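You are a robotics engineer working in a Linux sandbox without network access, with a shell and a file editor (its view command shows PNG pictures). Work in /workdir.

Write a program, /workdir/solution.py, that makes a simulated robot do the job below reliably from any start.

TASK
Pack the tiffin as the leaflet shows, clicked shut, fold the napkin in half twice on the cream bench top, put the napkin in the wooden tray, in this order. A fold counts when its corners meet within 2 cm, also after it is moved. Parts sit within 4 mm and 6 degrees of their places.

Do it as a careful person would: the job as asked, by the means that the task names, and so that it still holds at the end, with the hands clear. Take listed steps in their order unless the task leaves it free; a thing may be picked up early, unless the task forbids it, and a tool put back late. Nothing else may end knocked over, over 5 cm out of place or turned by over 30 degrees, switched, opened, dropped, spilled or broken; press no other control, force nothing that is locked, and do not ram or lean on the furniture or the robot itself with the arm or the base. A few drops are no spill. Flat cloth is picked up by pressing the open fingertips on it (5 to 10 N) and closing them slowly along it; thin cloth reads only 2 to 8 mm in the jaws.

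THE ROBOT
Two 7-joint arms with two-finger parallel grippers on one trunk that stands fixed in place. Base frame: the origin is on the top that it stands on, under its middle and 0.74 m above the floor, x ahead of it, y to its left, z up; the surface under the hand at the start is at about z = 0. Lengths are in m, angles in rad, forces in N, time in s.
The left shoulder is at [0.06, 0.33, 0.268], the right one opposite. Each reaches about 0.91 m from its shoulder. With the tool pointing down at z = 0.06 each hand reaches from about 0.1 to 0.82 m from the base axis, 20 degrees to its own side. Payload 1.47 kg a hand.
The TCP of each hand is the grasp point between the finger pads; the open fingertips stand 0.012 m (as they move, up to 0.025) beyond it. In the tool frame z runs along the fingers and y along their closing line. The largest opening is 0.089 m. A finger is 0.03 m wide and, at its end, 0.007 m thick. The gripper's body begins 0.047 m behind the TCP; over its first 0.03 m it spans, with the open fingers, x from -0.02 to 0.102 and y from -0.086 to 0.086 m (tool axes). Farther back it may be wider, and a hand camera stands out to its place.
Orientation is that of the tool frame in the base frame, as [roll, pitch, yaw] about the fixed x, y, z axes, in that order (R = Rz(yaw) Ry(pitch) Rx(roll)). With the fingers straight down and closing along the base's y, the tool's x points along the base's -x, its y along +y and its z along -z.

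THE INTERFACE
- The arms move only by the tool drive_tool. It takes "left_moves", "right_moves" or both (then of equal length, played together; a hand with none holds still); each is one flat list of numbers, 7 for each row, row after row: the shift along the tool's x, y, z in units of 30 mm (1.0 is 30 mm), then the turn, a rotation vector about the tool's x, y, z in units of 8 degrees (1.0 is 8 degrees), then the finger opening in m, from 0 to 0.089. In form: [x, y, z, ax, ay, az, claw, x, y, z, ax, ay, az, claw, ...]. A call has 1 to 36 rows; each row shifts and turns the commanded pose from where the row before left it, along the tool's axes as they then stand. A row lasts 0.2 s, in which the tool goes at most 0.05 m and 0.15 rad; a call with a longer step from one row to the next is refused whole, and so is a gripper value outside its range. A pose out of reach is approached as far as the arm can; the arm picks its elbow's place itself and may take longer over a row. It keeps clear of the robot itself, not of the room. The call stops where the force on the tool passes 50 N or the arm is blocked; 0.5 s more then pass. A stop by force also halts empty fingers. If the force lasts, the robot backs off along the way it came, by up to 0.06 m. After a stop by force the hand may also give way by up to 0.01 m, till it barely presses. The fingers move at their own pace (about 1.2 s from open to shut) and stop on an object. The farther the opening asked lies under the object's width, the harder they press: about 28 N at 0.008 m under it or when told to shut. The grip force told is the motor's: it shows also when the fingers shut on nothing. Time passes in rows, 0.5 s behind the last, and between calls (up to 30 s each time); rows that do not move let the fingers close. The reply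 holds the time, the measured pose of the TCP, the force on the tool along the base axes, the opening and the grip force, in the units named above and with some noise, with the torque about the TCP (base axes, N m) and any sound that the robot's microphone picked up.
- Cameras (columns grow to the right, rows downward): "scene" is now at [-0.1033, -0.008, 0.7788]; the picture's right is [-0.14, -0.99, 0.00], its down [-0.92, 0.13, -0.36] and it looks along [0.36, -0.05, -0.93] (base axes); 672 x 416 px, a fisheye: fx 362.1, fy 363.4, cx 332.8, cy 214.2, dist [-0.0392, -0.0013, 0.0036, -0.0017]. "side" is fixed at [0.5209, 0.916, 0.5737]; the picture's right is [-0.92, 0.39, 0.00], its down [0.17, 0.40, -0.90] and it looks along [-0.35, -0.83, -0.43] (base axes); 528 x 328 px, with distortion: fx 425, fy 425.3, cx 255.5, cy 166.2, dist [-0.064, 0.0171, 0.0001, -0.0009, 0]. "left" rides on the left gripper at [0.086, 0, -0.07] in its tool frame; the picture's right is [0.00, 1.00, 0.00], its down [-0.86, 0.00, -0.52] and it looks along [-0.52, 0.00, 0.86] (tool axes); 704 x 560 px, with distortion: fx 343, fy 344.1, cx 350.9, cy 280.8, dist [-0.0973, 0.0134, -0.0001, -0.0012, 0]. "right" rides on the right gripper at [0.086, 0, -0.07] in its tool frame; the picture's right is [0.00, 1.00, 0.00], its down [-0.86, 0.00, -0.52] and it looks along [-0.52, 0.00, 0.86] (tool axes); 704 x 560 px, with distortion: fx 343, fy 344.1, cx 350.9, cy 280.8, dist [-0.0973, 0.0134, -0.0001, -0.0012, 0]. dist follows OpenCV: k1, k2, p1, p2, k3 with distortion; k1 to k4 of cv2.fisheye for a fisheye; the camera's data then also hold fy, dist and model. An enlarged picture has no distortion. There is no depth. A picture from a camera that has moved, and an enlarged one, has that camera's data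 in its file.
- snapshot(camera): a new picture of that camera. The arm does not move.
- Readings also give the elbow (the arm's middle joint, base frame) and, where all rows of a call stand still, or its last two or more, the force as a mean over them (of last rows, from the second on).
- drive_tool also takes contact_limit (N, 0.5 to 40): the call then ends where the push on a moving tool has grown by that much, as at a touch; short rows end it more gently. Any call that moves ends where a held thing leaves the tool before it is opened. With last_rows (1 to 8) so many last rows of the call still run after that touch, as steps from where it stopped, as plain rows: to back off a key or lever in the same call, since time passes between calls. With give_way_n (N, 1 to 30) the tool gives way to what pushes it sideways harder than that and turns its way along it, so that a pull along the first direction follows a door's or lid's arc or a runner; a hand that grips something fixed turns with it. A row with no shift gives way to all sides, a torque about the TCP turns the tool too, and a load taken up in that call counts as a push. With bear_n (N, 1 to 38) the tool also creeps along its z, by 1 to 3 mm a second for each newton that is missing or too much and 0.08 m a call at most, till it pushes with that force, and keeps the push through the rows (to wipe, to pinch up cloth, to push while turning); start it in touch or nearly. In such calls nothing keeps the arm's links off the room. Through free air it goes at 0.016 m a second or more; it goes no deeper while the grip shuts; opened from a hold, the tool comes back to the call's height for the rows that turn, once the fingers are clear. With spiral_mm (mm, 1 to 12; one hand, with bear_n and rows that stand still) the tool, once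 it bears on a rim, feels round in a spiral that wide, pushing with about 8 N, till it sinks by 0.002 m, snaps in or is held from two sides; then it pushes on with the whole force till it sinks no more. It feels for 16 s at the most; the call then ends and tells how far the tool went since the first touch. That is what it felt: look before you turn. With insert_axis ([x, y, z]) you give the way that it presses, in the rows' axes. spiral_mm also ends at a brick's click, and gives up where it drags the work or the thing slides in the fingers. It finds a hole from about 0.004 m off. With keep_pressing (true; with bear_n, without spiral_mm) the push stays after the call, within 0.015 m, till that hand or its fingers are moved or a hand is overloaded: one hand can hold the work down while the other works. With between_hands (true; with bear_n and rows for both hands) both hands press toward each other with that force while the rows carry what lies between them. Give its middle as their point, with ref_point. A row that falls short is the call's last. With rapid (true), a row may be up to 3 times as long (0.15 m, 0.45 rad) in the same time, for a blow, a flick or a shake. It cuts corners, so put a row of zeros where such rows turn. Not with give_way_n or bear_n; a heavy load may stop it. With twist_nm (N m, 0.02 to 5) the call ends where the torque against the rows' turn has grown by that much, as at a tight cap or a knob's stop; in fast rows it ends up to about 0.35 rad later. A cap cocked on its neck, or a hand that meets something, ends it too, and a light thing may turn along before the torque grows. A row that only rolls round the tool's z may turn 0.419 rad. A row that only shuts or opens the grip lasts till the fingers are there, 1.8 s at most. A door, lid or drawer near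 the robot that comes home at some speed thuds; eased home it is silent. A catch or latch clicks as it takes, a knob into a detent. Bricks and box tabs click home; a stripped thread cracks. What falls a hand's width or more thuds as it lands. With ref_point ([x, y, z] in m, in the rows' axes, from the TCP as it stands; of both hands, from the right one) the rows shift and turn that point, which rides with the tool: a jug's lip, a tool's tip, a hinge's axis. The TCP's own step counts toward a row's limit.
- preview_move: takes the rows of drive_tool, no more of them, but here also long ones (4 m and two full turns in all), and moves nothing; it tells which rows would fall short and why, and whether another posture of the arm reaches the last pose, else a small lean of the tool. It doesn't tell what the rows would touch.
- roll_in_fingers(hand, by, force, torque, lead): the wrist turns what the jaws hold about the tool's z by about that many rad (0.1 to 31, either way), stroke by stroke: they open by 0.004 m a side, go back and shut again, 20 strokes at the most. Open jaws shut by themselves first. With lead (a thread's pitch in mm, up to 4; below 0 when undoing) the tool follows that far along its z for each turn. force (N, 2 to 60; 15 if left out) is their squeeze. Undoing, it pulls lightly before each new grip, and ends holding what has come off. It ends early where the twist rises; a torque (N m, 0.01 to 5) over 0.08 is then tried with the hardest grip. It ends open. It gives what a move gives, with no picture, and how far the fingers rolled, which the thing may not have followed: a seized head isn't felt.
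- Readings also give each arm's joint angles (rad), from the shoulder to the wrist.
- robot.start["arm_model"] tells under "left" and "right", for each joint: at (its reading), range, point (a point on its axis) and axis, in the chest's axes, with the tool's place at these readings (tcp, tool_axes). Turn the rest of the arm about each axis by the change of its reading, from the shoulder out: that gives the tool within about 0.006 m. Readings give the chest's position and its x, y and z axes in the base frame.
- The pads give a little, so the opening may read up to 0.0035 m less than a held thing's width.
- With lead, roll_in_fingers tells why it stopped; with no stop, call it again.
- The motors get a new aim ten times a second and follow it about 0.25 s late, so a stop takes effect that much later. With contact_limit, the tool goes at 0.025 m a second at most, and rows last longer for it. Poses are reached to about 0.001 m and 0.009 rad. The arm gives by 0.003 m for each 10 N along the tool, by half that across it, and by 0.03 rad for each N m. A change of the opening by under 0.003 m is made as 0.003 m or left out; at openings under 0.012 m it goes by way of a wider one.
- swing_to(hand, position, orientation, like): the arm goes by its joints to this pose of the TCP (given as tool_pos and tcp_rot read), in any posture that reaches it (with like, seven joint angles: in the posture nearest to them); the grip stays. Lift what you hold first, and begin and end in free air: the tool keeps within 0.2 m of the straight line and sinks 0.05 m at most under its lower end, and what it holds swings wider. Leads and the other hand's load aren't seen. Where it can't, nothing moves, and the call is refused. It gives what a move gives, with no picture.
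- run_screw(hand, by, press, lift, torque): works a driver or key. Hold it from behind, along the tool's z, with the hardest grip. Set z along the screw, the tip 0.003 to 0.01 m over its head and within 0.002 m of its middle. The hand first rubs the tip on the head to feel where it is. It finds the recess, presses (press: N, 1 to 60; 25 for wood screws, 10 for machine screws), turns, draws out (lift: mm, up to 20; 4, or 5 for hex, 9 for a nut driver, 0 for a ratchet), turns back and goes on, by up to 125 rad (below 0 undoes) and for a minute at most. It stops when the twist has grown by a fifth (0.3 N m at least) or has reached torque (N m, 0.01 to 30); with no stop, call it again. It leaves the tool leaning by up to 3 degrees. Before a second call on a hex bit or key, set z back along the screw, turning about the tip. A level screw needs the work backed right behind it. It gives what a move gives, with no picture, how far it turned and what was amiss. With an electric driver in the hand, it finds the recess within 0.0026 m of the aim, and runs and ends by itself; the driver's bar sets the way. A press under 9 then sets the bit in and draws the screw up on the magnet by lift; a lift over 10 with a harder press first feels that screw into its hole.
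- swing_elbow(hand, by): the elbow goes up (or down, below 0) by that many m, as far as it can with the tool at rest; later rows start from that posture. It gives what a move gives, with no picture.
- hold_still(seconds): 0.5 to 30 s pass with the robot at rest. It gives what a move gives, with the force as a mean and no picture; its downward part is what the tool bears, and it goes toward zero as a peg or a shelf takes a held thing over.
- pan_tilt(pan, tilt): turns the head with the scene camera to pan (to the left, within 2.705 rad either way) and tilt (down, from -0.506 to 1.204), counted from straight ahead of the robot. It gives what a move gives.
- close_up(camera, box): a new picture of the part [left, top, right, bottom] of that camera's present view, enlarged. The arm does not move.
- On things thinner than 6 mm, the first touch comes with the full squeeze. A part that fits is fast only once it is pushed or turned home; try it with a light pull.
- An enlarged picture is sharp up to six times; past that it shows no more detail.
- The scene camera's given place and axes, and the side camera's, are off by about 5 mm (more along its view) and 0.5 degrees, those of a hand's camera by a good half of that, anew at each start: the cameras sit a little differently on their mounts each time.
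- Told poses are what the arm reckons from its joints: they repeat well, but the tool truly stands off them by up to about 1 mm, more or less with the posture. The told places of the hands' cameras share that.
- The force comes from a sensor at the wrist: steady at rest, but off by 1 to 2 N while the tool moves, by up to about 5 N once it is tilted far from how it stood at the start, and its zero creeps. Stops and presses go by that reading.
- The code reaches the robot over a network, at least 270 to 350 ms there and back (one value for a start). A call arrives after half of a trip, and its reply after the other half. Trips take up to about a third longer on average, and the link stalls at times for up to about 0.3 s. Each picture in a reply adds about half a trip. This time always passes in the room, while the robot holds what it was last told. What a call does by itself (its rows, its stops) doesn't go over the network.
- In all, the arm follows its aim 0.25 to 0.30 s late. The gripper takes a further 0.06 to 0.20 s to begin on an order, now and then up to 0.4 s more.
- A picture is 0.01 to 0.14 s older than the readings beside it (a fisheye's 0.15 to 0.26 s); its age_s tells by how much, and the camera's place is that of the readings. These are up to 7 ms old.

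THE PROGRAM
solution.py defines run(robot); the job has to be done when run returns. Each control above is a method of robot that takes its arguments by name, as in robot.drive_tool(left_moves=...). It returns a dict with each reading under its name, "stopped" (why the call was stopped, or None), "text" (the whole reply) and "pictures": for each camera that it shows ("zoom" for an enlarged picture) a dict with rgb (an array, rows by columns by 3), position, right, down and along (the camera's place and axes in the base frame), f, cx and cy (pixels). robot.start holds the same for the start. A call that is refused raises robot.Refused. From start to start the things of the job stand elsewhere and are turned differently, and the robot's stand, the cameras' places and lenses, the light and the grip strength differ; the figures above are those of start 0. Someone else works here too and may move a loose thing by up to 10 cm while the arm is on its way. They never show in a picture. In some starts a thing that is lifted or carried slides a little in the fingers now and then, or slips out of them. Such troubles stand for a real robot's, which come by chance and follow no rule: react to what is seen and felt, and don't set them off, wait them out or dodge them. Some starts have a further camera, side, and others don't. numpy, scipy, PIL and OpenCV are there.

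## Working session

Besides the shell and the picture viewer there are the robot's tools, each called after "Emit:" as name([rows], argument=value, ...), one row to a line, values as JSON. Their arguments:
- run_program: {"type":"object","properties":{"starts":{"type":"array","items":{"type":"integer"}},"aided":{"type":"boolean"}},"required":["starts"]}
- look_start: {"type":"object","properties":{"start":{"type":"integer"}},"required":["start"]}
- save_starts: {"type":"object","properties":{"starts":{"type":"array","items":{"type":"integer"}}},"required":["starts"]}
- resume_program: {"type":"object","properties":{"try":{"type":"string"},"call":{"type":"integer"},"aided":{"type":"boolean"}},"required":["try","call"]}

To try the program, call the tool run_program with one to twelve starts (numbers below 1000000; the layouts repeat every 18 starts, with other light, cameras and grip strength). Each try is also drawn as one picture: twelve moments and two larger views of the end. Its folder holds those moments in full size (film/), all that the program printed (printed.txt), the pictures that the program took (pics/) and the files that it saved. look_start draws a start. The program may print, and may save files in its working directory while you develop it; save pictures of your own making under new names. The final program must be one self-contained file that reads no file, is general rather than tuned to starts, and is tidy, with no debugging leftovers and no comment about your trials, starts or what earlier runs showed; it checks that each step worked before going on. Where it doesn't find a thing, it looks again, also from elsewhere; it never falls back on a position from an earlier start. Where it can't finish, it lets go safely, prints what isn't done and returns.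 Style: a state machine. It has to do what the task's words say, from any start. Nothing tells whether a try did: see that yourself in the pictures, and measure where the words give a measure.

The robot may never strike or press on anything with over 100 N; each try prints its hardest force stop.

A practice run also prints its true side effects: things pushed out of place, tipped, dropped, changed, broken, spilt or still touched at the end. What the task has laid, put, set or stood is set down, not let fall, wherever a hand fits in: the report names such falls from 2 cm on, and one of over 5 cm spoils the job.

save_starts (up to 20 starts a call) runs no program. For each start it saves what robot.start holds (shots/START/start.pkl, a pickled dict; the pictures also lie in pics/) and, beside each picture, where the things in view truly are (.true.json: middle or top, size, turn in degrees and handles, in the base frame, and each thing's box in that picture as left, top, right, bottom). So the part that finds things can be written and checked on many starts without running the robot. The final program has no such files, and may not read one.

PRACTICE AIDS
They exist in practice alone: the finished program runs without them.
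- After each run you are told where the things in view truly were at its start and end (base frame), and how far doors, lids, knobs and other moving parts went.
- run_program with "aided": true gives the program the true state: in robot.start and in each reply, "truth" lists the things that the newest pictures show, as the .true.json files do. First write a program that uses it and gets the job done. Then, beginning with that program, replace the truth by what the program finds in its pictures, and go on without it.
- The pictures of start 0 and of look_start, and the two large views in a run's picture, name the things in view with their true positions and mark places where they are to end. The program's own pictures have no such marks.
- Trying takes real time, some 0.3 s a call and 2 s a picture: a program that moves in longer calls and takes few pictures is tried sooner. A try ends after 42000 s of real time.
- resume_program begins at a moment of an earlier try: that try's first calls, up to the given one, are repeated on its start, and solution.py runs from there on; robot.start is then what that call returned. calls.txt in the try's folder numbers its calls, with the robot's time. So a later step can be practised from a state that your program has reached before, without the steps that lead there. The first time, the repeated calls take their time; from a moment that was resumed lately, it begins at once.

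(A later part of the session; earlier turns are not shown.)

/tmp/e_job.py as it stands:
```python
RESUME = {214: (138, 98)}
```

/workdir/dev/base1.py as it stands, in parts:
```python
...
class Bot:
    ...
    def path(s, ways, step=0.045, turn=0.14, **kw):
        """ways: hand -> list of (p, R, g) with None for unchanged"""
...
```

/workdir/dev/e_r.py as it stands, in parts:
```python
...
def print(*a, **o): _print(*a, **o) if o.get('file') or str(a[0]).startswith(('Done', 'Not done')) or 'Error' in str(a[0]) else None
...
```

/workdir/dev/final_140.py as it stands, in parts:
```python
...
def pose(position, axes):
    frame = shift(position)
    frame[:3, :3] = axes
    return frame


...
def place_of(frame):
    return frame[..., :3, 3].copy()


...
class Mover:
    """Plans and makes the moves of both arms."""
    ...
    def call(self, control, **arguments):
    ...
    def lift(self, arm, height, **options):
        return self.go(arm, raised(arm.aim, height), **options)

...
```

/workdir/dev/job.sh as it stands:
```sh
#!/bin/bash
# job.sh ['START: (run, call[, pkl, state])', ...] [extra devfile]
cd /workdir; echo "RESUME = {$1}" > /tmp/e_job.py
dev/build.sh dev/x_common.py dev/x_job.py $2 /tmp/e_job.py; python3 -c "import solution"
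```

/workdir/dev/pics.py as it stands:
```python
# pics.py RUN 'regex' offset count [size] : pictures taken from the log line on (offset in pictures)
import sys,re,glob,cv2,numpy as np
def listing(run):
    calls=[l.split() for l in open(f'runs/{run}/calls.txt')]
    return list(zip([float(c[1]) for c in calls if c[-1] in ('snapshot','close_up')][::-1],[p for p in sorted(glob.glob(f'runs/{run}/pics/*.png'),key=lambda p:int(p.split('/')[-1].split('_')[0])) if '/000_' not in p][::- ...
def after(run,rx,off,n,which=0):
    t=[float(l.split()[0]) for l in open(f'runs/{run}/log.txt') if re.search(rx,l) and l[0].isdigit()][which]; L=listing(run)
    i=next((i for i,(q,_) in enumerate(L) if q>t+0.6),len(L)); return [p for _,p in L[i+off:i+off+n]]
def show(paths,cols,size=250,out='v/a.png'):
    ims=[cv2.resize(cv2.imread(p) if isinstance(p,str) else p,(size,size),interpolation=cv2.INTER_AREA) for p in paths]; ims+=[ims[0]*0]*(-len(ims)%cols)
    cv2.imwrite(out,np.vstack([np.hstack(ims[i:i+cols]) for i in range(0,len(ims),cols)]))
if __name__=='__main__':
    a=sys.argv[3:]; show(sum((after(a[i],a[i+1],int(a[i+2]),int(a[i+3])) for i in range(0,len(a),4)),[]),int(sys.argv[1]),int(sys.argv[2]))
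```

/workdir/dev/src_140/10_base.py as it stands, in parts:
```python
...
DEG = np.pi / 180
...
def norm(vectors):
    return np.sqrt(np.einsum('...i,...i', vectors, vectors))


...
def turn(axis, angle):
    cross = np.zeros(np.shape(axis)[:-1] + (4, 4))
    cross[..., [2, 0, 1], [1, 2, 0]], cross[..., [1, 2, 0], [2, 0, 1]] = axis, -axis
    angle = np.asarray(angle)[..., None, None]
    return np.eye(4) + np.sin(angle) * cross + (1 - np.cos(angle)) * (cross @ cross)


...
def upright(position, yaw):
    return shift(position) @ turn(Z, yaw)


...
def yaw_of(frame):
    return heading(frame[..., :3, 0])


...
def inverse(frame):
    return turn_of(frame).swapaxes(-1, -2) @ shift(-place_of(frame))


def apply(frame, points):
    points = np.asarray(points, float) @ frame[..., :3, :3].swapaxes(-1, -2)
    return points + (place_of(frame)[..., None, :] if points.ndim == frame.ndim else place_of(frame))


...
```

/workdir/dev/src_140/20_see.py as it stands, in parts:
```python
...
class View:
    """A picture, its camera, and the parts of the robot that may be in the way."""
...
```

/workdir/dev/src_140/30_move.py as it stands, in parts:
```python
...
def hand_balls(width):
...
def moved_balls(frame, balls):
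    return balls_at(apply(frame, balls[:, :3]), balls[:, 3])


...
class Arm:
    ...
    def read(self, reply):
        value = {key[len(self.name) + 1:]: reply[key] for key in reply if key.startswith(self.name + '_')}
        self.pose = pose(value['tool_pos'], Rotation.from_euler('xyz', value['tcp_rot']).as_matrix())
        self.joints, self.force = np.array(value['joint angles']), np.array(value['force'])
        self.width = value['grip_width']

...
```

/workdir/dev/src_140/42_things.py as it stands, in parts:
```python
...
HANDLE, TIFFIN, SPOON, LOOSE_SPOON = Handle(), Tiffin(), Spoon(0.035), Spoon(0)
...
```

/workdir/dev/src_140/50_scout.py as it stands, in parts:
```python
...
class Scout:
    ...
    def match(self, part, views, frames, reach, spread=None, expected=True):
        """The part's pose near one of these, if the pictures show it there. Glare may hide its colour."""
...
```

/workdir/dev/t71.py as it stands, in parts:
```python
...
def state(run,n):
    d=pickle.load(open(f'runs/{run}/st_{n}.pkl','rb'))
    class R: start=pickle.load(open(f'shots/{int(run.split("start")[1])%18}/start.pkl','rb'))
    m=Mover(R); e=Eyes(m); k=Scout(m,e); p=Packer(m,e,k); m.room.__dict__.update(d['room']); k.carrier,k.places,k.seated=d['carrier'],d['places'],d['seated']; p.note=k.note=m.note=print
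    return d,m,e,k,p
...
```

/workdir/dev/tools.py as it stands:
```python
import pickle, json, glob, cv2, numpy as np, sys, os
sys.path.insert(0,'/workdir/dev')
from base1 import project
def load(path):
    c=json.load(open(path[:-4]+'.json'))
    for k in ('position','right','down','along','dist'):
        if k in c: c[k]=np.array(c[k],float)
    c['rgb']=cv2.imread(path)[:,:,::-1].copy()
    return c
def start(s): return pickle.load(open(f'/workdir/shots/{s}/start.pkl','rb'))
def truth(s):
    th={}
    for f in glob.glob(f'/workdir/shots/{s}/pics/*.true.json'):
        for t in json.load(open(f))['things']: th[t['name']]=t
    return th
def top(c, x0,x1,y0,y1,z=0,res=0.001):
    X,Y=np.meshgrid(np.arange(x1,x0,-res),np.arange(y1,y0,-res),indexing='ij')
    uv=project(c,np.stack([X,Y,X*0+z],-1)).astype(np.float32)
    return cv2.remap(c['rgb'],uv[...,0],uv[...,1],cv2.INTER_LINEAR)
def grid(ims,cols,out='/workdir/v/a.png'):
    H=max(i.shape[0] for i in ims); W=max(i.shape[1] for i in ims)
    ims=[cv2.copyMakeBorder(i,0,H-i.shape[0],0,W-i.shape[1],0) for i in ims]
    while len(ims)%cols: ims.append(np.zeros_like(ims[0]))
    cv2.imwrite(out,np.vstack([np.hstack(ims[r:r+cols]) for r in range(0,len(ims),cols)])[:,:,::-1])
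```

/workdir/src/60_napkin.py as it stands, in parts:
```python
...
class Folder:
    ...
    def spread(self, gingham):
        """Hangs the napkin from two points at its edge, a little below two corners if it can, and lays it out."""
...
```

```bash
cd /workdir
grep -h -A0 "grip 0.00[123]" runs/13*/log.txt runs/12[6-9]*/log.txt | awk '{$1="";print}' | cut -c6- | tr '\n' '|' | sed 's/  */ /g; s/\[ /[/g' | cut -c1-2600
cat > dev/e_jam.py <<'E'
def run(robot):
    st = dict(pickle.load(open('/workdir/shots/4/start.pkl', 'rb'))); st.update({k: v for k, v in robot.start.items() if k not in ('pictures', 'truth')}); robot.start = st
    m = Mover(robot); a = m.left; a.opening = 0
    def tell(tag, look=False):
        r = m.call('hold_still', seconds=0.5)
        out = [tag, np.round(1000 * place_of(a.pose), 1), np.round(a.force, 1), np.round(r['left_torque'], 2), a.width]
        if look:
            t = [q for q in m.call('snapshot', camera='left')['truth'] if 'spoon' in q['name']]
            out += [{k: v for k, v in t[0].items() if k in ('centre', 'yaw', 'tilt')}] if t else []
        print(*out)
    tell('start', True); print(np.round(a.pose[:3, :3], 3))
    for i in range(6):
        m.lift(a, 0.006, step=0.0061); tell(i, i in (2, 5))
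E
cat dev/build.sh; head -30 dev/x_common.py; (echo "import pickle"; cat dev/e_jam.py) > /tmp/j.py; dev/build.sh dev/x_common.py /tmp/j.py; python3 -c "import solution"
```

```text
 0.0024 [-0.3 0.7 0.4] [-2.1 -1. 0.4]|| 0.0022 [-1.6 -0.4 -0. ] [-3.4 0. -0.6]|| 0.0023 [-0.7 -0.2 -0.1] [-2.3 0. 0.5]|| 0.0024 [-0.6 0.5 0.1] [-1.2 0. 0.3]|| 0.0025 [-1.2 0.1 -0. ] [-3.4 -0.5 0.3]|| 0.0023 [0.4 0.1 0.4] [2. -0.7 -0.4]|| 0.0024 [-0.2 0.5 0.2] [0.3 -1.3 -1.2]|| 0.0025 [0.3 0.1 0.2] [0.8 0.9 0.3]|| 0.0024 [-1. -0. -0.] [-1.5 -0.2 -0.4]|| 0.0025 [-0.8 -0.5 0.4] [-2.6 -0.4 -1.1]|| 0.0023 [-0.3 -0.2 -0.4] [-2.1 0.3 -0.8]|| 0.0024 [-1.7 -0.2 -0. ] [-5.7 -1. -0.6]|| 0.0025 [-0. -0.1 -0.4] [-0.3 0.5 0.1]|| 0.0024 [2.2 -0.6 3.6] [0.8 -0.4 0.1]|| 0.0024 [-0.6 -0.2 0.2] [-1.9 -0.8 -1.9]|| 0.0023 [-0.4 -0. 0.5] [-2. 0.8 -0.6]|| 0.0024 [0.1 -0.4 -0.3] [0. 1.8 0.7]|| 0.0023 [-1.1 -0.6 -0.3] [-2.1 -2.8 -1. ]|| 0.0036 [0.7 0.2 3.6] [0.6 0.9 2.9]|| 0.0036 [0.5 0.6 3.8] [0.9 0. 2.4]|| 0.0036 [0.7 0.5 3.2] [-0.4 -0.3 3.1]|| 0.0032 [0.1 0.4 0.4] [-0.2 -0.5 2.9]|| 0.0024 [-0.3 0.1 0.8] [-1.4 0. -0.6]|| 0.0025 [0.2 0.4 0.2] [2.5 1. 1.1]|| 0.0024 [-1. -0.2 -0.2] [-1.3 0.6 0.3]|| 0.0021 [0.5 1.7 3. ] [1. 0.7 0.3]|| 0.0024 [0.1 1.7 3.2] [0.9 0.7 0.3]|| 0.0027 [0.2 1.5 2.9] [1.1 0.7 0.5]|| 0.0036 [0.5 1.1 2.9] [1.1 0.4 0.3]|| 0.0033 [0.6 2.1 3.8] [1.3 0.4 0.2]|| 0.0027 [0.2 1.8 4. ] [1.5 0.4 0.4]|| 0.0023 [-1.9 -0.5 0.1] [-7.6 1.5 0.4]|| 0.0023 [-0.5 0.5 0.2] [-3.2 0.4 -1. ]|| 0.0029 [1. -0.7 4.3] [0.5 0.8 -0.1]|| 0.0032 [0.2 -0.7 4.2] [-0.3 0.6 -1.1]|| 0.0023 [-1.1 -0.2 0.5] [-3.6 -0.4 0.3]|| 0.0024 [-0.2 0. -0.5] [0.4 -0.9 -0.9]|| 0.0027 [0.3 0.3 -0.2] [0.5 0.1 -0.7]|| 0.0025 [-0. 0. 0.4] [-1.7 -0.4 -0.2]|| 0.0025 [-0.1 0.1 0.2] [-0.5 2.1 -0.3]|| 0.0024 [-0.2 0.5 0. ] [-2.7 -0.2 0.3]|| 0.0024 [-0.1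 0. 0.7] [0.2 -1.4 0.5]|| 0.0024 [-0.3 -0. 0.6] [0.7 1.3 0.7]|| 0.0024 [-0.1 0.2 0.2] [0.6 0.8 0.7]|| 0.0024 [-1.7 -0.4 0.4] [-1.5 -2.2 0.9]|| 0.0024 [-0.2 0.1 0.1] [1. -1.7 0.5]|| 0.0017 [0. -0.5 -3.8] [0.4 0.9 0. ]|| 0.0025 [-1.6 0.3 0.6] [-4.9 0.7 1.3]|| 0.0028 [-1.4 -0.5 0.2] [-4.5 -0.8 1.2]|| 0.0025 [-0.1 0.1 0.2] [1. -1.7 0.5]|| 0.0024 [-0.1 0.2 0.3] [-0.9 0.3 0.8]|| 0.0024 [-0.2 0. 0.1] [-1.5 0.6 0.1]|| 0.0023 [-0.3 -0.1 -0.2] [1.1 1.4 1. ]|| 0.0023 [-0.5 0.2 -0.3] [-2.6 1.3 1.3]|| 0.0024 [-0.7 0. 0.3] [-2.7 0.8 0. ]|| 0.0022 [-1.2 -0.6 0.1] [-1.8 0.3 1.2]|| 0.003 [-0.7 0.1 -0.5] [0.5 0.6 0.5]|| 0.0026 [-1.2 0.4 0.5] [-3.3 1.3 -1. ]|| 0.0026 [0.2 0.1 0.1] [0.5 0.8 -1.1]|| 0.0024 [-1.6 -0. 0.2] [-3.4 -0.1 0.7]|| 0.0024 [0.1 0.7 0.2] [0.3 -0.1 0.5]|| 0.0024 [-0.6 -0. 0.1] [-2. -0.9 -0.1]|| 0.0024 [0. -0.3 0.1] [-0.8 -1.2 0.7]|| 0.0024 [-0.9 0.3 -0. ] [-3.1 -0.4 0.4]|| 0.0023 [-0.8 0.8 0.4] [-2.5 0. 0.8]|| 0.0025 [-1.2 -0.3 0.2] [-2.5 0. 0.6]|| 0.0025 [2.2 -0.6 -0
#!/bin/bash
cd /workdir; cat src/*.py > dev/lib.py; cat dev/lib.py "$@" > solution.py; python3 -m py_compile solution.py
python3 dev/names.py | head -6

import os
np.set_printoptions(precision=3, suppress=True, linewidth=200)
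class Spy:
    def __init__(self, m, robot):
        self.t = {t['name']: t for t in robot.start.get('truth', [])}; self.m = m; call = m.call; self.n = 0
        def spy(control, **kw):
            try: r = call(control, **kw)
            except Setback as why: print('REFUSED', str(why)[:250], *([mm(kw['position']), np.round(kw['like'], 2), 'from', mm(place_of(m.arms[kw['hand'] == 'right'].pose)), np.round(m.arms[kw['hand'] == 'right'].joints, 2)] if 'like' in kw else []), file=open('log.txt', 'a')); raise
            self.n += 1
            if r.get('stopped') and 'spiral_mm' not in kw and ('contact_limit' not in kw or max(norm(a.force) for a in m.arms) > 15): print('STOPPED', self.n, control, r['stopped'][:120], [(mm(place_of(a.pose)), np.round(a.force).tolist()) for a in m.arms], file=open('log.txt', 'a'))
            for t in r.get('truth', []): self.t[t['name']] = t
            if 'time_s' in r: self.time = r['time_s']
            self.text = r['text']
            return r
        m.call = spy
    def corners(self, cam='scene'):
        self.m.call('snapshot', camera=cam); return np.array(self.t['napkin']['own_corners'])
def spread(c): return norm(c[:, None] - c).max()
def mm(x): return np.round(np.array(x) * 1000).astype(int).tolist()
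START = int(os.getcwd().split('start')[-1]) if 'start' in os.getcwd() else 0
def room_from_truth(room, t, packed=True):
    k = t['tiffin carrier']; C = upright([*k['centre'][:2], 0], k['yaw']*DEG) @ shift([-0.011, 0.022, 0])
    f = lambda x, y: tuple(apply(C, [x, y, 0])[:2])
    T = lambda x, y, r, z: tube((*f(x, y), z), r)
    room.tubes['carrier'] = [T(0, 0, 0.058, 0.008), T(0, -0.0785, 0.023, 0.012), T(0.0744, 0, 0.013, 0.037), T(0.0507, 0, 0.007, 0.155), T(-0.0507, 0, 0.007, 0.155)]
    room.tubes['tiffin'] = [T(0, 0, 0.06, 0.185), T(0, -0.0785, 0.023, 0.045), T(0.0744, 0, 0.015, 0.125)]
    k = t['napkin tray']; room.tray = upright([*k['top'][:2], 0], k['yaw']*DEG)
    k = t.get('yellow chopping board', {'centre': [0.35, 0.475] if t.get('tiffin spoon', {'centre': [1]})['centre'][0] > 0.18 else [0.3, 0.525], 'yaw': -90}); room.board = upright([*k['centre'][:2], 0], (k['yaw']+90)*DEG)
    k = t['leaflet']; room.leaflet = upright([*k['centre'][:2], 0], (k['yaw']+90)*DEG) @ shift([-0.0965, 0, 0])
```

Emit:
resume_program(try="140_start220", call=373, aided=true)

```text
start 220: the program ran to its end; ended at 749 s after 16 calls; force stops 0; side effects: tiffin spoon is still touched; picture: runs/141_start220/film.png
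truly, at the start (base frame, m): tiffin carrier middle [0.328, 0.012, 0.077], turned 55.0 degrees; yellow tin middle [0.467, 0.335, 0.029], turned -90.0 degrees; green tin middle [0.467, 0.215, 0.029], turned -90.0 degrees; red tin middle [0.35, 0.335, 0.029], turned -90.0 degrees; pickle pot middle [0.26, 0.372, 0.022], turned -90.0 degrees; steel cover middle [0.35, 0.215, 0.022], turned -90.0 degrees; tiffin spoon middle [0.209, 0.37, 0.066], turned -90.0 degrees; salt pot middle [0.26, 0.308, 0.027], turned -90.0 degrees; pickle lid middle [0.26, 0.245, 0.016], turned 90.0 degrees; carrying handle middle [0.113, 0.197, 0.007], turned -28.0 degrees; salt lid middle [0.26, 0.177, 0.016], turned 90.0 degrees; napkin middle [0.356, -0.179, 0.015], its own corners [[0.338, -0.231, 0.001], [0.256, -0.178, 0.03], [0.315, -0.034, 0.006], [0.496, -0.2, 0.0]], 40% lying open; cream bench top top [0.332, -0.075, 0.0], turned 90.0 degrees; napkin tray top [0.312, -0.454, 0.005], turned -92.0 degrees; leaflet middle [0.592, -0.15, 0.133], turned -95.0 degrees; yellow chopping board middle [0.352, 0.275, 0.023], turned -90.0 degrees
truly, at the end (base frame, m): tiffin carrier middle [0.415, 0.336, 0.095], turned -179.0 degrees; yellow tin middle [0.422, 0.316, 0.043], turned 48.0 degrees; green tin middle [0.425, 0.316, 0.079], turned 46.0 degrees; red tin middle [0.427, 0.316, 0.115], turned 46.0 degrees; pickle pot middle [0.427, 0.317, 0.111], turned 31.0 degrees; steel cover middle [0.431, 0.315, 0.143], turned 31.0 degrees; tiffin spoon middle [0.209, 0.368, 0.099], turned -89.0 degrees; salt pot middle [0.419, 0.394, 0.04], turned 32.0 degrees; pickle lid middle [0.428, 0.317, 0.12], turned -149.0 degrees; carrying handle middle [0.434, 0.315, 0.182], turned -179.0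 degrees; salt lid middle [0.42, 0.394, 0.055], turned 166.0 degrees; napkin middle [0.355, -0.179, 0.014], its own corners [[0.338, -0.231, 0.001], [0.256, -0.178, 0.03], [0.313, -0.035, 0.001], [0.496, -0.2, 0.0]], 40% lying open; cream bench top top [0.332, -0.075, 0.0], turned 90.0 degrees; napkin tray top [0.312, -0.454, 0.005], turned -92.0 degrees; yellow chopping board middle [0.351, 0.274, 0.038], turned -89.0 degrees; red tape gun middle [0.241, 0.739, 0.029], turned 10.0 degrees
start [201.  383.9  76.2] [-4.   0.2  0.3] [ 0.02 -0.21 -0.28] 0.0037 {'centre': [0.208, 0.37, 0.067], 'yaw': -84.0, 'tilt': 0}
[[ 0.115 -0.978  0.174]
 [-0.56  -0.208 -0.802]
 [ 0.82  -0.005 -0.572]]
0 [201.7 382.8  80.7] [-0.4 -1.9 -7.9] [-0.01  0.01 -0.21] 0.0031
1 [202.1 382.8  86. ] [ 3.3 -2.1 -9.7] [ 0.07  0.28 -0.11] 0.0037
2 [202.3 382.5  92.2] [ 2.7 -2.2 -9.5] [ 0.07  0.32 -0.15] 0.004 {'centre': [0.209, 0.369, 0.082], 'yaw': -85.0, 'tilt': 2}
3 [201.9 382.4  97.8] [  3.8  -2.8 -10.3] [-0.03  0.33 -0.1 ] 0.004
4 [202.4 382.5 103.7] [  3.9  -2.9 -10.4] [ 0.01  0.42 -0.14] 0.0043
5 [202.1 381.8 109.3] [  3.2  -2.5 -10.3] [ 0.08  0.5  -0.15] 0.0047 {'centre': [0.209, 0.368, 0.099], 'yaw': -89.0, 'tilt': 3}
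```

```bash
cd /workdir; python3 - <<'E'
import json,glob
out=[]
for s in range(18):
    t={}
    for f in glob.glob(f'shots/{s}/pics/*.true.json'):
        d=json.load(open(f)); d=d if isinstance(d,list) else d.get('things',d)
        for q in d: t[q['name']]=q
    out.append((t.get('tiffin spoon',{}).get('yaw'),t.get('yellow chopping board',{}).get('yaw')))
print(out)
E
python3 - <<'E'
s=open('/workdir/dev/e_jam.py').read()
s=s.replace("    for i in range(6):\n        m.lift(a, 0.006, step=0.0061); tell(i, i in (2, 5))","""    for i in range(2):
        m.call('drive_tool', left_moves=[0] * 35, give_way_n=1.5); a.aim = a.pose; tell('eased', True); print(round(yaw_of(a.pose @ turn(Z, np.pi / 2)) / DEG, 1), np.round(a.pose[2, :3], 3))
    for i in range(3):
        m.lift(a, 0.006, step=0.0061); tell(i, i in (2, 5))""")
open('/tmp/j.py','w').write('import pickle\n'+s)
E
dev/build.sh dev/x_common.py /tmp/j.py; python3 -c "import solution"; grep -n "spread" src/*.py | grep -v "60_\|70_" | cut -c1-170; sed -n 262,285p src/55_pack.py
```

```text
[(-90.0, -90.0), (-92.0, -92.0), (-90.0, None), (-90.0, None), (-90.0, -90.0), (-94.0, None), (-90.0, -90.0), (-90.0, None), (-88.0, None), (-92.0, None), (-89.0, -89.0), (-90.0, -90.0), (-90.0, -90.0), (-90.0, None), (-90.0, None), (-90.0, None), (-90.0, None), (-90.0, None)]
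src/20_see.py:184:    spread = np.arccos(min(1.0, radius / (away + 1e-9)))
src/20_see.py:186:    flanks = [lines(foot + radius * towards(heading(eye - foot) + side * spread) + heights, Z,
src/20_see.py:201:    """A shape at a pose; spread tells how far each of its shifts and turns may be off."""
src/20_see.py:204:    spread: tuple = (0.005, 0.005, 0.0005, 0.002, 0.002, 0.05)
src/20_see.py:260:    spreads = np.concatenate([sighting.spread for sighting in sightings] + [[0.003] * 3 + [0.005] * 3])
src/20_see.py:261:    moved = np.zeros(len(spreads))
src/20_see.py:265:        normal, right = np.diag(spreads ** -2.0), -moved / spreads ** 2
src/20_see.py:276:            jacobian = np.zeros((len(points), len(spreads)))
src/25_shapes.py:18:# Hue (middle and spread, degrees), then the ranges of saturation and brightness, beside the bench's white.
src/25_shapes.py:26:    hue, spread, dull, vivid, dark, bright = COLOURS[name]
src/25_shapes.py:29:    return (abs(wrap((h - hue) * DEG)) <= spread * DEG) & (s >= dull) & (s <= vivid) & (v >= dark) & (v <= bright)
src/42_things.py:29:    spread, tilted = STANDING, (0.005, 0.005, 0.001, 0.06, 0.06, 0.06)
src/42_things.py:125:    spread = tilted = 0.005, 0.005, 0.002, 0.06, 0.06, 0.05
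src/42_things.py:191:    spread = 0.005, 0.005, 0.0003, 0.01, 0.01, 0.2
src/50_scout.py:124:    def match(self, part, views, frames, reach, spread=None, expected=True):
src/50_scout.py:129:        guesses = [Sighting(part.shape, frame, spread or (part.spread if frame[2, 2] > 0.999 else part.tilted))
src/50_scout.py:252:        home, spread = self.carrier @ seat, STANDING if part is HANDLE else part.loose
src/50_scout.py:253:        frame = self.match(part, [self.picture_of(arm, part, home)], [home], 0.008, spread, expected)
                       for yaws in (ROUND[8:17], ROUND)]
            self.scout.record(spoon, self.set_down(*self.first_possible(errands)))
        raise Setback('the right hand does not reach the spoon')

    def sight_spoon(self, holder, turns):
        """Sees with both hands' cameras how the spoon is held. Tells whether its dome faces the way it was thought."""
        frame = holder.pose @ self.held
        views = [self.scout.picture_of(arm, LOOSE_SPOON, frame) for arm in self.mover.arms]
        off, tilt, yaw = choices((-0.003, 0, 0.003), (-0.08, 0, 0.08), turns)
        guesses = [Sighting(LOOSE_SPOON.shape, guess, (0.003,) * 3 + (0.05,) * 3, held=True)
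                   for guess in frame @ shift(vector(off, 0)) @ turn(Y, tilt) @ turn(Z, yaw)]
        sighting, merit = best_fit(views, guesses, 0.008, step=0.0016, keep=8)
        self.note('held', np.round(1000 * place_of(inverse(frame) @ sighting.pose), 1), np.round(spin_of(inverse(frame) @ sighting.pose) / DEG, 1), round(float(merit), 2)); self.note('confirm', SPOON, sighting.pose)
        if merit < 0.35:
            raise Setback('the spoon is not to be seen in the fingers')
        self.grasp(holder, LOOSE_SPOON, sighting.pose)
        return frame[:3, 0] @ sighting.pose[:3, 0] > 0

    def offer_spoon(self, giver, errand, grasp):
        """Holds the spoon out, and brings the left hand before it."""
        yaw, pitch, roll = choices(ROUND[3:10], np.array([30, 45, 60]) * DEG, ROUND)
        takes = shift((0.3, 0.05, 0.18)) @ pointing(yaw, pitch) @ turn(Z, roll)
        gives = takes @ inverse(self.held @ grasp)
        with giver.unladen():
```

Emit:
resume_program(try="140_start220", call=373, aided=true)

```text
start 220: the program ran to its end; ended at 749 s after 15 calls; force stops 0; side effects: tiffin spoon is still touched; tiffin bar does not stay where it was left; tiffin cover does not stay where it was left; picture: runs/142_start220/film.png
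truly, at the start (base frame, m): tiffin carrier middle [0.328, 0.012, 0.077], turned 55.0 degrees; yellow tin middle [0.467, 0.335, 0.029], turned -90.0 degrees; green tin middle [0.467, 0.215, 0.029], turned -90.0 degrees; red tin middle [0.35, 0.335, 0.029], turned -90.0 degrees; pickle pot middle [0.26, 0.372, 0.022], turned -90.0 degrees; steel cover middle [0.35, 0.215, 0.022], turned -90.0 degrees; tiffin spoon middle [0.209, 0.37, 0.066], turned -90.0 degrees; salt pot middle [0.26, 0.308, 0.027], turned -90.0 degrees; pickle lid middle [0.26, 0.245, 0.016], turned 90.0 degrees; carrying handle middle [0.113, 0.197, 0.007], turned -28.0 degrees; salt lid middle [0.26, 0.177, 0.016], turned 90.0 degrees; napkin middle [0.356, -0.179, 0.015], its own corners [[0.338, -0.231, 0.001], [0.256, -0.178, 0.03], [0.315, -0.034, 0.006], [0.496, -0.2, 0.0]], 40% lying open; cream bench top top [0.332, -0.075, 0.0], turned 90.0 degrees; napkin tray top [0.312, -0.454, 0.005], turned -92.0 degrees; leaflet middle [0.592, -0.15, 0.133], turned -95.0 degrees; yellow chopping board middle [0.352, 0.275, 0.023], turned -90.0 degrees
truly, at the end (base frame, m): tiffin carrier middle [0.413, 0.336, 0.09], turned -179.0 degrees; yellow tin middle [0.422, 0.316, 0.038], turned 47.0 degrees; green tin middle [0.423, 0.316, 0.074], turned 46.0 degrees; red tin middle [0.424, 0.315, 0.11], turned 45.0 degrees; steel cover middle [0.426, 0.315, 0.139], turned 30.0 degrees; tiffin spoon middle [0.208, 0.369, 0.082], turned -86.0 degrees; salt pot middle [0.42, 0.394, 0.035], turned 31.0 degrees; carrying handle middle [0.427, 0.314, 0.177], turned -180.0 degrees; salt lid middle [0.421, 0.394, 0.05], turned 166.0 degrees; napkin middle [0.355, -0.179, 0.014], its own corners [[0.338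, -0.231, 0.001], [0.256, -0.178, 0.03], [0.313, -0.035, 0.001], [0.496, -0.2, 0.0]], 40% lying open; cream bench top top [0.332, -0.075, 0.0], turned 90.0 degrees; napkin tray top [0.312, -0.454, 0.005], turned -92.0 degrees; yellow chopping board middle [0.352, 0.274, 0.03], turned -90.0 degrees; red tape gun middle [0.241, 0.739, 0.029], turned 10.0 degrees; yellow t-shirt middle [0.63, 0.379, 0.032], its own corners (two of the hem, then the upper outer ends) [[0.551, 0.375, 0.001], [0.623, 0.383, 0.001], [0.679, 0.281, 0.001], [0.575, 0.456, 0.001]], the middle of its top edge [0.714, 0.356, 0.005], 21% lying open
start [201.  383.9  76.2] [-4.1  0.3  0.3] [ 0.03 -0.2  -0.27] 0.0037 {'centre': [0.208, 0.37, 0.067], 'yaw': -84.0, 'tilt': 0}
[[ 0.114 -0.978  0.172]
 [-0.56  -0.206 -0.802]
 [ 0.82  -0.005 -0.572]]
eased [201.2 383.9  76.2] [-0.1 -0.1  0.6] [-0.02 -0.16 -0.21] 0.0031 {'centre': [0.208, 0.37, 0.067], 'yaw': -84.0, 'tilt': 0}
-169.1 [ 0.823 -0.011 -0.568]
eased [201.2 383.8  76.3] [ 0.3 -0.6  0.9] [-0.05 -0.08 -0.17] 0.0031 {'centre': [0.208, 0.37, 0.067], 'yaw': -84.0, 'tilt': 0}
-169.1 [ 0.823 -0.011 -0.568]
0 [201.2 382.1  80.6] [ 1.3 -1.9 -8.7] [ 0.03  0.18 -0.16] 0.0031
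1 [201.9 382.5  85.8] [  2.9  -2.7 -10.1] [ 0.    0.26 -0.1 ] 0.0037
2 [201.5 382.   91.9] [  3.8  -2.5 -10.5] [-0.05  0.34 -0.14] 0.0037 {'centre': [0.208, 0.369, 0.082], 'yaw': -86.0, 'tilt': 1}
```

```bash
cd /workdir; cat dev/t71.py | head -40; sed -n 1,200p src/35_eyes.py; grep -l "cannot bring" runs/1[23]*/log.txt runs/1[34]*/printed.txt | xargs grep -c "cannot bring" | tr '\n' ' '; grep -h "cannot bring" runs/1[23]*/log.txt runs/133*/printed.txt runs/140*/printed.txt| sed 's/.*bring//' | sort | uniq -c
```

```text
import sys; sys.path.insert(0,'dev')
from off import *
import pickle
def state(run,n):
    d=pickle.load(open(f'runs/{run}/st_{n}.pkl','rb'))
    class R: start=pickle.load(open(f'shots/{int(run.split("start")[1])%18}/start.pkl','rb'))
    m=Mover(R); e=Eyes(m); k=Scout(m,e); p=Packer(m,e,k); m.room.__dict__.update(d['room']); k.carrier,k.places,k.seated=d['carrier'],d['places'],d['seated']; p.note=k.note=m.note=print
    return d,m,e,k,p
if __name__=='__main__':
  for run,n,pics in (('126_start58',12,('013','015')),('126_start67',38,('035','038'))):
    d,m,e,k,p=state(run,n)
    print(run,mm(place_of(k.carrier)),yaw_of(k.carrier)/DEG)
    mid=place_of(k.carrier)
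    for q,reach in zip(pics,(0.17,0.03)):
        v=view(f'runs/{run}/pics/{q}_zoom.png')
        low,high=mid-reach-0.07,mid+reach+0.07
        c=find_circles(v,low,high,0.006,[0.058,0.045,0.0405],25)
        print(q,[(mm(x[:2]),mm(m.room.free_top(x,['carrier']))) for x in c[:6]])
        s,me=find_carrier([v],m.room,k.outline,0,low,high); print(mm(place_of(s.pose)),yaw_of(s.pose)/DEG,me)
        gs=[Sighting(k.outline,upright(m.room.on_ground(c[0]),y),STANDING) for y in np.arange(0,360,5)*DEG]
        print(np.round([g.scan([v],0.006,0.002) for g in gs],2))
        mid=place_of(s.pose)

def bench_colour(view):
    """The colour of the brighter, nearly colourless half of the picture."""
    colours = view.rgb[::4, ::4].reshape(-1, 3).astype(float)
    colours = colours[colours.min(1) > 0.6 * colours.max(1)]
    return np.median(colours[colours.sum(1) >= np.median(colours.sum(1))], axis=0)


class Eyes:
    """Takes pictures, and knows how each camera sits on its mount and tints what it sees."""

    def __init__(self, mover):
        self.mover = mover
        self.mounts = {name: np.zeros(6) for name in ('left', 'right', 'scene')}
        self.whites = {}
        self.plain = {name: self.view(name, mover.robot.start['pictures'][name]) for name in ('left', 'right')}

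    def carrier(self, camera):
        return {'left': self.mover.left.pose, 'right': self.mover.right.pose, 'scene': np.eye(4)}[camera]

    def view(self, camera, picture):
        arms = self.mover.left, self.mover.right
        cover = [MAST[:3]] + [arm.body()[:-len(arm.load) or None] for arm in arms]
        load = np.vstack([moved_balls(arm.pose, arm.load) for arm in arms])
        view = View(picture, self.carrier(camera), self.mounts[camera], np.vstack(cover), load)
        if camera not in self.whites:
            self.whites[camera] = bench_colour(view)
        view.white = self.whites[camera]
        return view

    def look(self, camera):
        self.plain[camera] = self.view(camera, self.mover.call('snapshot', camera=camera)['pictures'][camera])
        return self.plain[camera]

    def close_up(self, camera, point, radius):
        """An enlarged picture of the ball around this point."""
        plain = self.plain[camera]
        point = apply(plain.carrier @ inverse(self.carrier(camera)), point)
        size = np.array(plain.rgb.shape[1::-1])
        half = np.clip(radius * plain.scale(point), 45, size.min() / 2 - 1)
        middle = np.clip(plain.project(point), half, size - half)
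        box = [int(value) for value in (*(middle - half), *(middle + half))]
        return self.view(camera, self.mover.call('close_up', camera=camera, box=box)['pictures']['zoom'])

    def aim(self, arm, point, distance=0.3, lean=10 * DEG, yaw=None):
        """Brings the hand's camera over the point, and the other arm out of the way."""
        self.mover.rest(self.mover.other(arm))
        yaw = yaw_of(arm.pose) if yaw is None else yaw
        farther, aside = choices((0, 0.06, 0.12), np.arange(-180, 180, 20) * DEG)
        goals = viewing(point, yaw + aside, distance + farther, lean)
        gaps, postures = self.mover.plan(arm, [goals], arm.opening)
        ranked = np.argsort(0.01 * abs(aside) + 0.2 * farther - np.minimum(gaps, 0.02))
        for best in ranked[gaps[ranked] > 0][:12:3]:
            with suppress(Setback):
                return self.mover.travel(arm, goals[best], postures[best])
        raise Setback('the camera cannot get there')

    def look_at(self, arm, point, radius, *manner, **more):
        self.aim(arm, point, *manner, **more)
        return self.close_up(arm.name, point, radius)
runs/127_start80/log.txt:1 runs/130_start107/log.txt:7 runs/130_start94/log.txt:1 runs/134_start158/log.txt:2 runs/135_start176/log.txt:2 runs/137_start190/log.txt:1 runs/137_start194/log.txt:3 runs/138_start215/log.txt:1 runs/130_start107/printed.txt:7 runs/130_start94/printed.txt:1 runs/133_start122/printed.txt:2 runs/133_start123/printed.txt:1 runs/134_start158/printed.txt:2 runs/140_start220/printed.txt:1 runs/140_start230/printed.txt:2 runs/140_start231/printed.txt:1       1  the handle there
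      1  the pickle lid there
     19  the salt lid there
      4  the spoon there
```

```bash
cd /workdir; cat dev/off.py | head -30; for r in 134_start158 135_start176 137_start190 137_start194 138_start215; do echo $r; grep -B7 -A6 "cannot bring the salt" runs/$r/log.txt | grep -v "confirm\|STATE" | cut -d' ' -f2- | cut -c1-70 | tr '\n' '|' | sed 's/  */ /g'; echo; done; grep -h "confirm spoon\|find spoon" runs/13[4-8]*/log.txt | cut -d' ' -f2,4- | cut -c1,8-40 | tr '\n' '|' | sed 's/, /,/g' | cut -c1-1500
```

```text
import sys; sys.path.insert(0,'dev')
from lib import *
from tools import load
import glob, json
np.set_printoptions(precision=3,suppress=True,linewidth=200)
mm=lambda x:np.round(np.array(x)*1000).astype(int).tolist()
own=pose([0.086,0,-0.07],np.array([[0,1,0],[-0.857,0,-0.515],[-0.515,0,0.857]]).T)
def view(path):
    c=load(path); cam=pose(c['position'],np.array([c[k] for k in ('right','down','along')]).T); tool=cam@inverse(own)
    v=View(c,tool,np.zeros(6),np.zeros((0,4)),np.zeros((0,4))); v.white=bench_colour(v); return v
def zooms(run): return sorted(glob.glob(f'runs/{run}/pics/*zoom.png'))
def heap(run):
    z=zooms(run); n=[int(p[-12:-9]) for p in z]
    return z[[i for i in range(8,len(n)) if n[i]-n[i-1]>=12][0]]
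def aim_point(v):
    d=v.camera[:3,2]; c=v.picture; r=v.camera[:3,:3]@np.array([(v.rgb.shape[1]/2-c['cx'])/c['f'],(v.rgb.shape[0]/2-c['cy'])/c['f'],1]); return v.eye-r*v.eye[2]/r[2]
def top(v,g):
    return v.flattened(g.grid)[0].astype(np.uint8).copy()
def px(g,p): return tuple(int(x) for x in (np.array(p)[:2]-g.grid[0,0,:2])/0.0015)
import lib; lib.mm=mm
134_start158
SKIP pickle pot|PACKED pickle pot|plan left 90 [-0.5 -0.3 -0.1 2.7 -3. -0.8 -2.3]|grip 0.041 [-0.2 0.4 0.1] [0.4 0.4 0.1]|SETBACK pack the arm cannot bring the salt lid there|plan left -75 [ 0.1 -0.3 0.1 2.7 3. -0.8 2.2]|grip 0.0413 [ 0.3 -0.7 3. ] [0.4 0.2 0.1]|SETBACK pack the arm cannot bring the salt lid there|plan left 45 [ 0.2 -0.6 0. 2.9 3. -0.7 -2. ]|grip 0.0413 [-0.2 -0.7 0.2] [0.2 0.3 0.2]|carry True 1|
135_start176
seat pickle pot [-1, 1, -1] (0.77, 1.0) ([0, 1, -1], 1) true [-1, 0, 1|PACKED pickle pot|plan left 90 [-0.5 -0.2 -0.1 2.7 -3. -0.8 -2.3]|grip 0.0408 [-0. 0. 0.2] [ 0. -0.5 0.1]|SETBACK pack the arm cannot bring the salt lid there|plan left -90 [-0.5 -0.3 -0.1 2.7 -3. -0.8 0.9]|grip 0.0408 [0.3 0.5 0.2] [ 0. -0.5 0.2]|SETBACK pack the arm cannot bring the salt lid there|plan left 45 [ 0.2 -0.6 0. 2.9 3. -0.7 -2. ]|grip 0.0413 [ 0.5 -0.6 0.6] [ 0.1 -0.7 -0.1]|carry True 3|
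137_start190

137_start194
seat pickle pot [-1, 0, -1] (0.98, 0.47) ([2, -1, 0], 0) true [0, 3, 1|PACKED pickle pot|plan left 90 [-0.5 -0.3 -0.1 2.7 -3. -0.8 -2.3]|grip 0.0409 [-0.4 0.3 0.3] [-0.1 0.2 0.4]|SETBACK pack the arm cannot bring the salt lid there|plan left -75 [ 0.1 -0.3 0.1 2.7 3. -0.8 2.2]|grip 0.0415 [ 0.4 -0.4 4.3] [-0.4 -0.2 0. ]|SETBACK pack the arm cannot bring the salt lid there|plan left 45 [ 0.2 -0.6 0. 2.9 3. -0.7 -2. ]|grip 0.0412 [-0.1 -0. -0.1] [ 0.2 0.1 -0.3]|SETBACK pack the arm cannot bring the salt lid there|plan left -90 [-0.5 -0.3 -0.1 2.7 -3. -0.8 0.8]|grip 0.0409 [ 0. -0.3 0.4] [0.2 0.2 0.3]|carry True 2|
138_start215
seat pickle pot [0, -1, -1] (0.95, 1.0) ([3, 1, 0], 0) true [-3, 1, 13|PACKED pickle pot|plan left 120 [-0.9 -0.2 -0.1 2.7 -2.9 -0.8 -2.1]|grip 0.0416 [-0.4 0.3 0. ] [ 0.6 -0.3 -0.3]|SETBACK pack the arm cannot bring the salt lid there|plan left 0 [-0.4 -0.5 0. 2.8 -0.1 1.1 -0.3]|grip 0.0416 [ 1.4 -0.4 2. ] [ 2.3 -2.8 5.1]|carry True 5|
f,-2,-2] (0.79,1.0)|c [3,2,-2] (0.78,1.0)|c [3,1,-2] (0.63,1.0)|fne (0.08,1.0)|fne (0.1,0.0)|fne (0.05,1.0)|fne (0.12,1.0)|fne (0.15,1.0)|fne (0.09,1.0)|fne (0.11,1.0)|fne (0.1,0.0)|fne (0.14,0.84)|fne (0.12,1.0)|fne (0.16,1.0)|fne (0.09,1.0)|fne (0.09,1.0)|fne (0.12,0.0)|fne (0.26,0.56)|fne (0.15,1.0)|fne (0.12,1.0)|fne (0.09,1.0)|fne (0.09,1.0)|fne (0.09,0.0)|fne (0.1,0.84)|fne (0.11,1.0)|fne (0.11,1.0)|fne (0.07,1.0)|f,0,-2] (0.78,1.0)|f,0,-1] (0.75,1.0)|c [1,0,-1] (0.78,1.0)|c [1,1,-1] (0.55,1.0)|fne (0.1,0.0)|fne (0.11,1.0)|fne (0.24,0.56)|fne (0.13,1.0)|fne (0.12,1.0)|fne (0.16,1.0)|fne (0.1,0.0)|fne (0.11,1.0)|fne (0.21,0.56)|fne (0.14,1.0)|fne (0.12,1.0)|fne (0.14,1.0)|fne (0.08,0.0)|fne (0.1,1.0)|fne (0.22,0.56)|fne (0.12,1.0)|fne (0.13,1.0)|fne (0.14,1.0)|fne (0.09,0.0)|fne (0.11,1.0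)|fne (0.21,0.56)|fne (0.12,1.0)|fne (0.13,1.0)|fne (0.16,1.0)|f,1,0] (0.8,1.0)|f,1,2] (0.78,1.0)|f,3,3] (0.76,1.0)|f,-1,-1] (0.74,1.0)|f,-1,0] (0.82,1.0)|f,3,4] (0.71,1.0)|f,2,1] (0.74,1.0)|c [3,2,1] (0.74,1.0)|c [2,2,1] (0.77,1.0)|fne (0.39,1.0)|fne (0.08,1.0)|fne (0.16,1.0)|fne (0.09,1.0)|fne (0.18,0.0)|fne (0.05,1.0)|fne (0.4,1.0)|fne (0.11,1.0)|fne (0.2,1.0)|fne (0.1,1.0)|fne (0.19,0.0)|fne (0.06,1.0)|fne (0.39,1.0)|fne (0.1,1.0)|fne (0.19,1.0)|fne (0.17,1.0)|fne (0.2,0.0)|fne (0.03,1.0)|fne (0.42,1.0)|fne (0.1,1.0)|fne (0.15,1.0)|fne (0.14,1.0)|fne (0.27,0.0)|fne (0.05,1.0)|f,-2,-1] (0.75,1.0)|c [1,-2,-1] (0.72,1.0)|c [1,-1,-1] (0.7,1.0)|fne (0.1,0.0)|fne (0.07,1.0)|fne (0.09,1.0)|
```

```bash
cd /workdir; dev/job.sh; cat > dev/t91.py <<'E'
import sys; sys.path.insert(0,'dev')
from t71 import *
from pics import listing
import re
def truth(s):
    for f in glob.glob(f'shots/{s%18}/pics/*.true.json'):
        d=json.load(open(f)); d=d if isinstance(d,list) else d.get('things',d)
        for q in d:
            if q['name']=='tiffin spoon': return q
res=[]
for f in sorted(glob.glob('runs/1[23]*/log.txt')):
    run=f.split('/')[1]
    if int(run[:3])<126: continue
    L=open(f).read().splitlines()
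    c=[i for i,l in enumerate(L) if 'confirm spoon [' in l][:2]
    if len(c)<2: continue
    st=[l for l in L[:c[0]] if ' STATE ' in l]
    try:
        d,m,e,k,p=state(run,st[-1].split()[-1]); pics=listing(run)
    except Exception as x: continue
    T=truth(int(run.split('start')[1]))
    if 'spoon' not in k.places or norm(place_of(k.places['spoon'])[:2]-T['centre'][:2])>0.015: continue
    vs=[]
    for i in c:
        t=float(L[i].split()[0]); path=min(pics,key=lambda q:abs(q[0]-t))[1]
        cc=load(path); cam=pose(cc['position'],np.array([cc[q] for q in ('right','down','along')]).T)
        v=View(cc,cam@inverse(own),d['mounts']['left'],moved_balls(cam@inverse(own),hand_balls(0.018)[:26]),np.zeros((0,4))); v.white=d['whites']['left']; vs.append(v)
    row=[]
    for sp in (0.2,1e-5):
        fr=k.places['spoon']; by=yaw_of(m.room.board); by+=np.pi*round(float((yaw_of(fr)-by)/np.pi))
        if sp<0.1: fr=upright(place_of(fr),by)
        for v in vs:
            fr=k.match(SPOON,[v],[fr],0.008,SPOON.spread[:5]+(sp,))
            if fr is None: break
        if fr is None: print(run,sp,'lost',k.last); row+=[np.nan]*4; continue
        row+=[*(1000*(apply(fr,(0.005,0,0.053))-T['centre'])[:2]),yaw_of(fr)/DEG-90-T['yaw'],k.last[0]]
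    res.append(row)
res=np.array(res); print(len(res)); print(np.nanmean(res,0)); print(np.nanstd(res,0)); print(np.nanmin(res,0)); print(np.nanmax(res,0))
E
python3 dev/t91.py
```

```text
Traceback (most recent call last):
  File "/workdir/dev/t91.py", line 25, in <module>
    t=float(L[i].split()[0]); path=min(pics,key=lambda q:abs(q[0]-t))[1]
                                   ~~~^^^^^^^^^^^^^^^^^^^^^^^^^^^^^^^
ValueError: min() iterable argument is empty
```

```bash
cd /workdir; sed -i 's/^    T=truth(int/    if not pics: continue\n    T=truth(int/' dev/t91.py; python3 dev/t91.py
```

```text
35
[1.043 0.716 2.437 0.662 1.297 0.47  0.017 0.624]
[0.936 0.997 1.749 0.101 0.773 0.944 0.376 0.094]
[-1.127 -1.47  -0.969  0.47  -0.239 -1.552 -1.044  0.45 ]
[2.676 3.11  6.369 0.84  2.781 2.736 0.774 0.82 ]
```

```bash
cd /workdir; sed -i 's/for sp in (0.2,1e-5)/for sp in (0.03,0.01)/' dev/t91.py; python3 dev/t91.py; sed -n 196,300p src/20_see.py
```

```text
35
[1.27  0.606 1.576 0.653 1.297 0.452 0.106 0.625]
[0.856 0.996 1.285 0.098 0.782 1.01  0.384 0.098]
[-0.215 -1.714 -0.766  0.48  -0.259 -1.748 -0.813  0.45 ]
[2.941 3.208 4.07  0.82  2.729 2.793 0.892 0.82 ]
    return outline[(limit < 0) | (norm(start[:, :2] + share[:, None] * ray[:, :2]) > radius)]


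@dataclass
class Sighting:
    """A shape at a pose; spread tells how far each of its shifts and turns may be off."""
    shape: object
    pose: np.ndarray
    spread: tuple = (0.005, 0.005, 0.0005, 0.002, 0.002, 0.05)
    held: bool = False

    def outline(self, view):
        """Points in the base frame, the picture's directions across the lines there, and weights."""
        own = self.shape(apply(inverse(self.pose), view.eye))
        points, along = apply(self.pose, own[:, :3]), own[:, 3:6] @ self.pose[:3, :3].T
        keep = view.sees(points, self.held) & (own[:, 6] > 0)
        points, along = points[keep], along[keep]
        across = unit(view.project(points + 1e-4 * along) - view.project(points))[:, ::-1] * [1, -1]
        return points, across, own[keep, 6], own[:, 6].sum()

    def scores(self, views, shifts, slack=0.0):
        """How well the outline lies on edges of the pictures, up to 1, for each shift."""
        total, count = np.zeros(len(shifts)), 1e-9
        for view in views:
            points, across, weights, whole = self.outline(view)
            if len(points):
                edges = view.edges(slack * view.scale(points.mean(0)))
                twice = np.c_[across[:, 0] ** 2 - across[:, 1] ** 2, 2 * across[:, 0] * across[:, 1]]
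                total += (sample(edges, view.project(points + shifts[:, None])) * twice).sum(2) @ weights
                count += weights.sum()
        return total / max(count, 0.5 * whole)

    def fan(self, degrees):
        """Sightings like this one, turned by up to so much either way."""
        return [replace(self, pose=self.pose @ turn(Z, yaw * DEG)) for yaw in range(-degrees, degrees + 1, 2)]

    def score(self, views):
        return self.scores(views, np.zeros((1, 3)))[0]

    def scan(self, views, reach, step=0.0012):
        """Shifts the sighting level, to where its outline fits best."""
        shifts = level_grid((-reach, -reach), (reach + 1e-6, reach + 1e-6), 0, step).reshape(-1, 3)
        scores = self.scores(views, shifts, step / 2)
        self.pose = shift(shifts[scores.argmax()]) @ self.pose
        return scores.max()


def edges_near(view, pixels, across, reach):
    """For each pixel, how far across its line the likeliest edge lies, and how distinct that is."""
    step = max(0.5, reach / 10)
    offsets = np.arange(-reach - 2 * step, reach + 2.01 * step, step)
    profile = np.mean([sample(view.tones, (pixels + aside * across[:, ::-1] * [1, -1])[:, None]
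                              + offsets[:, None] * across[:, None]) for aside in (-2, 0, 2)], axis=0)
    slope = norm(profile[:, 2:] - profile[:, :-2]) / (2 * step)
    before, at, after = slope[:, :-2], slope[:, 1:-1], slope[:, 2:]
    merit = np.minimum(at, 6 * view.grain) * np.exp(-(offsets[2:-2] / reach) ** 2) * (at >= before) * (at > after)
    best = np.arange(len(pixels)), merit.argmax(1)
    fine = 0.5 * (before[best] - after[best]) / (before[best] - 2 * at[best] + after[best] - 1e-9)
    return (offsets[2:-2][best[1]] + step * np.clip(fine, -1, 1),
            np.clip(at[best] / view.grain - 0.4, 0, 1) * (merit[best] > 0))


def fit(views, sightings, reach=0.003, mount=None):
    """Moves the sightings onto the edges of the pictures. Given a mount, that is fitted too and returned."""
    spreads = np.concatenate([sighting.spread for sighting in sightings] + [[0.003] * 3 + [0.005] * 3])
    moved = np.zeros(len(spreads))
    for share in (1, 1, 0.6, 0.6, 0.35, 0.35, 0.2, 0.2, 0.2):
        for view in views if mount is not None else ():
            view.remount(mount)
        normal, right = np.diag(spreads ** -2.0), -moved / spreads ** 2
        for view, (i, sighting) in product(views, enumerate(sightings)):
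            points, across, weights, _ = sighting.outline(view)
            if len(points) < 4:
                continue
            pixels, scale = view.project(points), view.scale(points.mean(0))
            window = max(2.0, share * reach * scale)
            misses, clarity = edges_near(view, pixels, across, window)
            weights = weights * clarity / (1 + (2.5 * misses / window) ** 2) / (0.5 + 0.0005 * scale) ** 2
            pull = np.array([((view.project(points + 1e-5 * axis) - pixels) * across).sum(1) / 1e-5
                             for axis in (X, Y, Z)]).T
            jacobian = np.zeros((len(points), len(spreads)))
            jacobian[:, 6 * i:6 * i + 6] = np.c_[pull, np.cross(points - sighting.pose[:3, 3], pull)]
            if mount is not None:
                axes = view.carrier[:3, :3]
                jacobian[:, -6:] = -np.c_[pull @ axes, np.cross(points - view.eye, pull) @ axes]
            normal += jacobian.T * weights @ jacobian
            right += jacobian.T @ (weights * misses)
        step = np.linalg.solve(normal, right)
        moved += step
        for sighting, change in zip(sightings, step.reshape(-1, 6)):
            sighting.pose = nudged(sighting.pose, change)
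        if mount is not None:
            mount = mount + step[-6:]
    return mount
```

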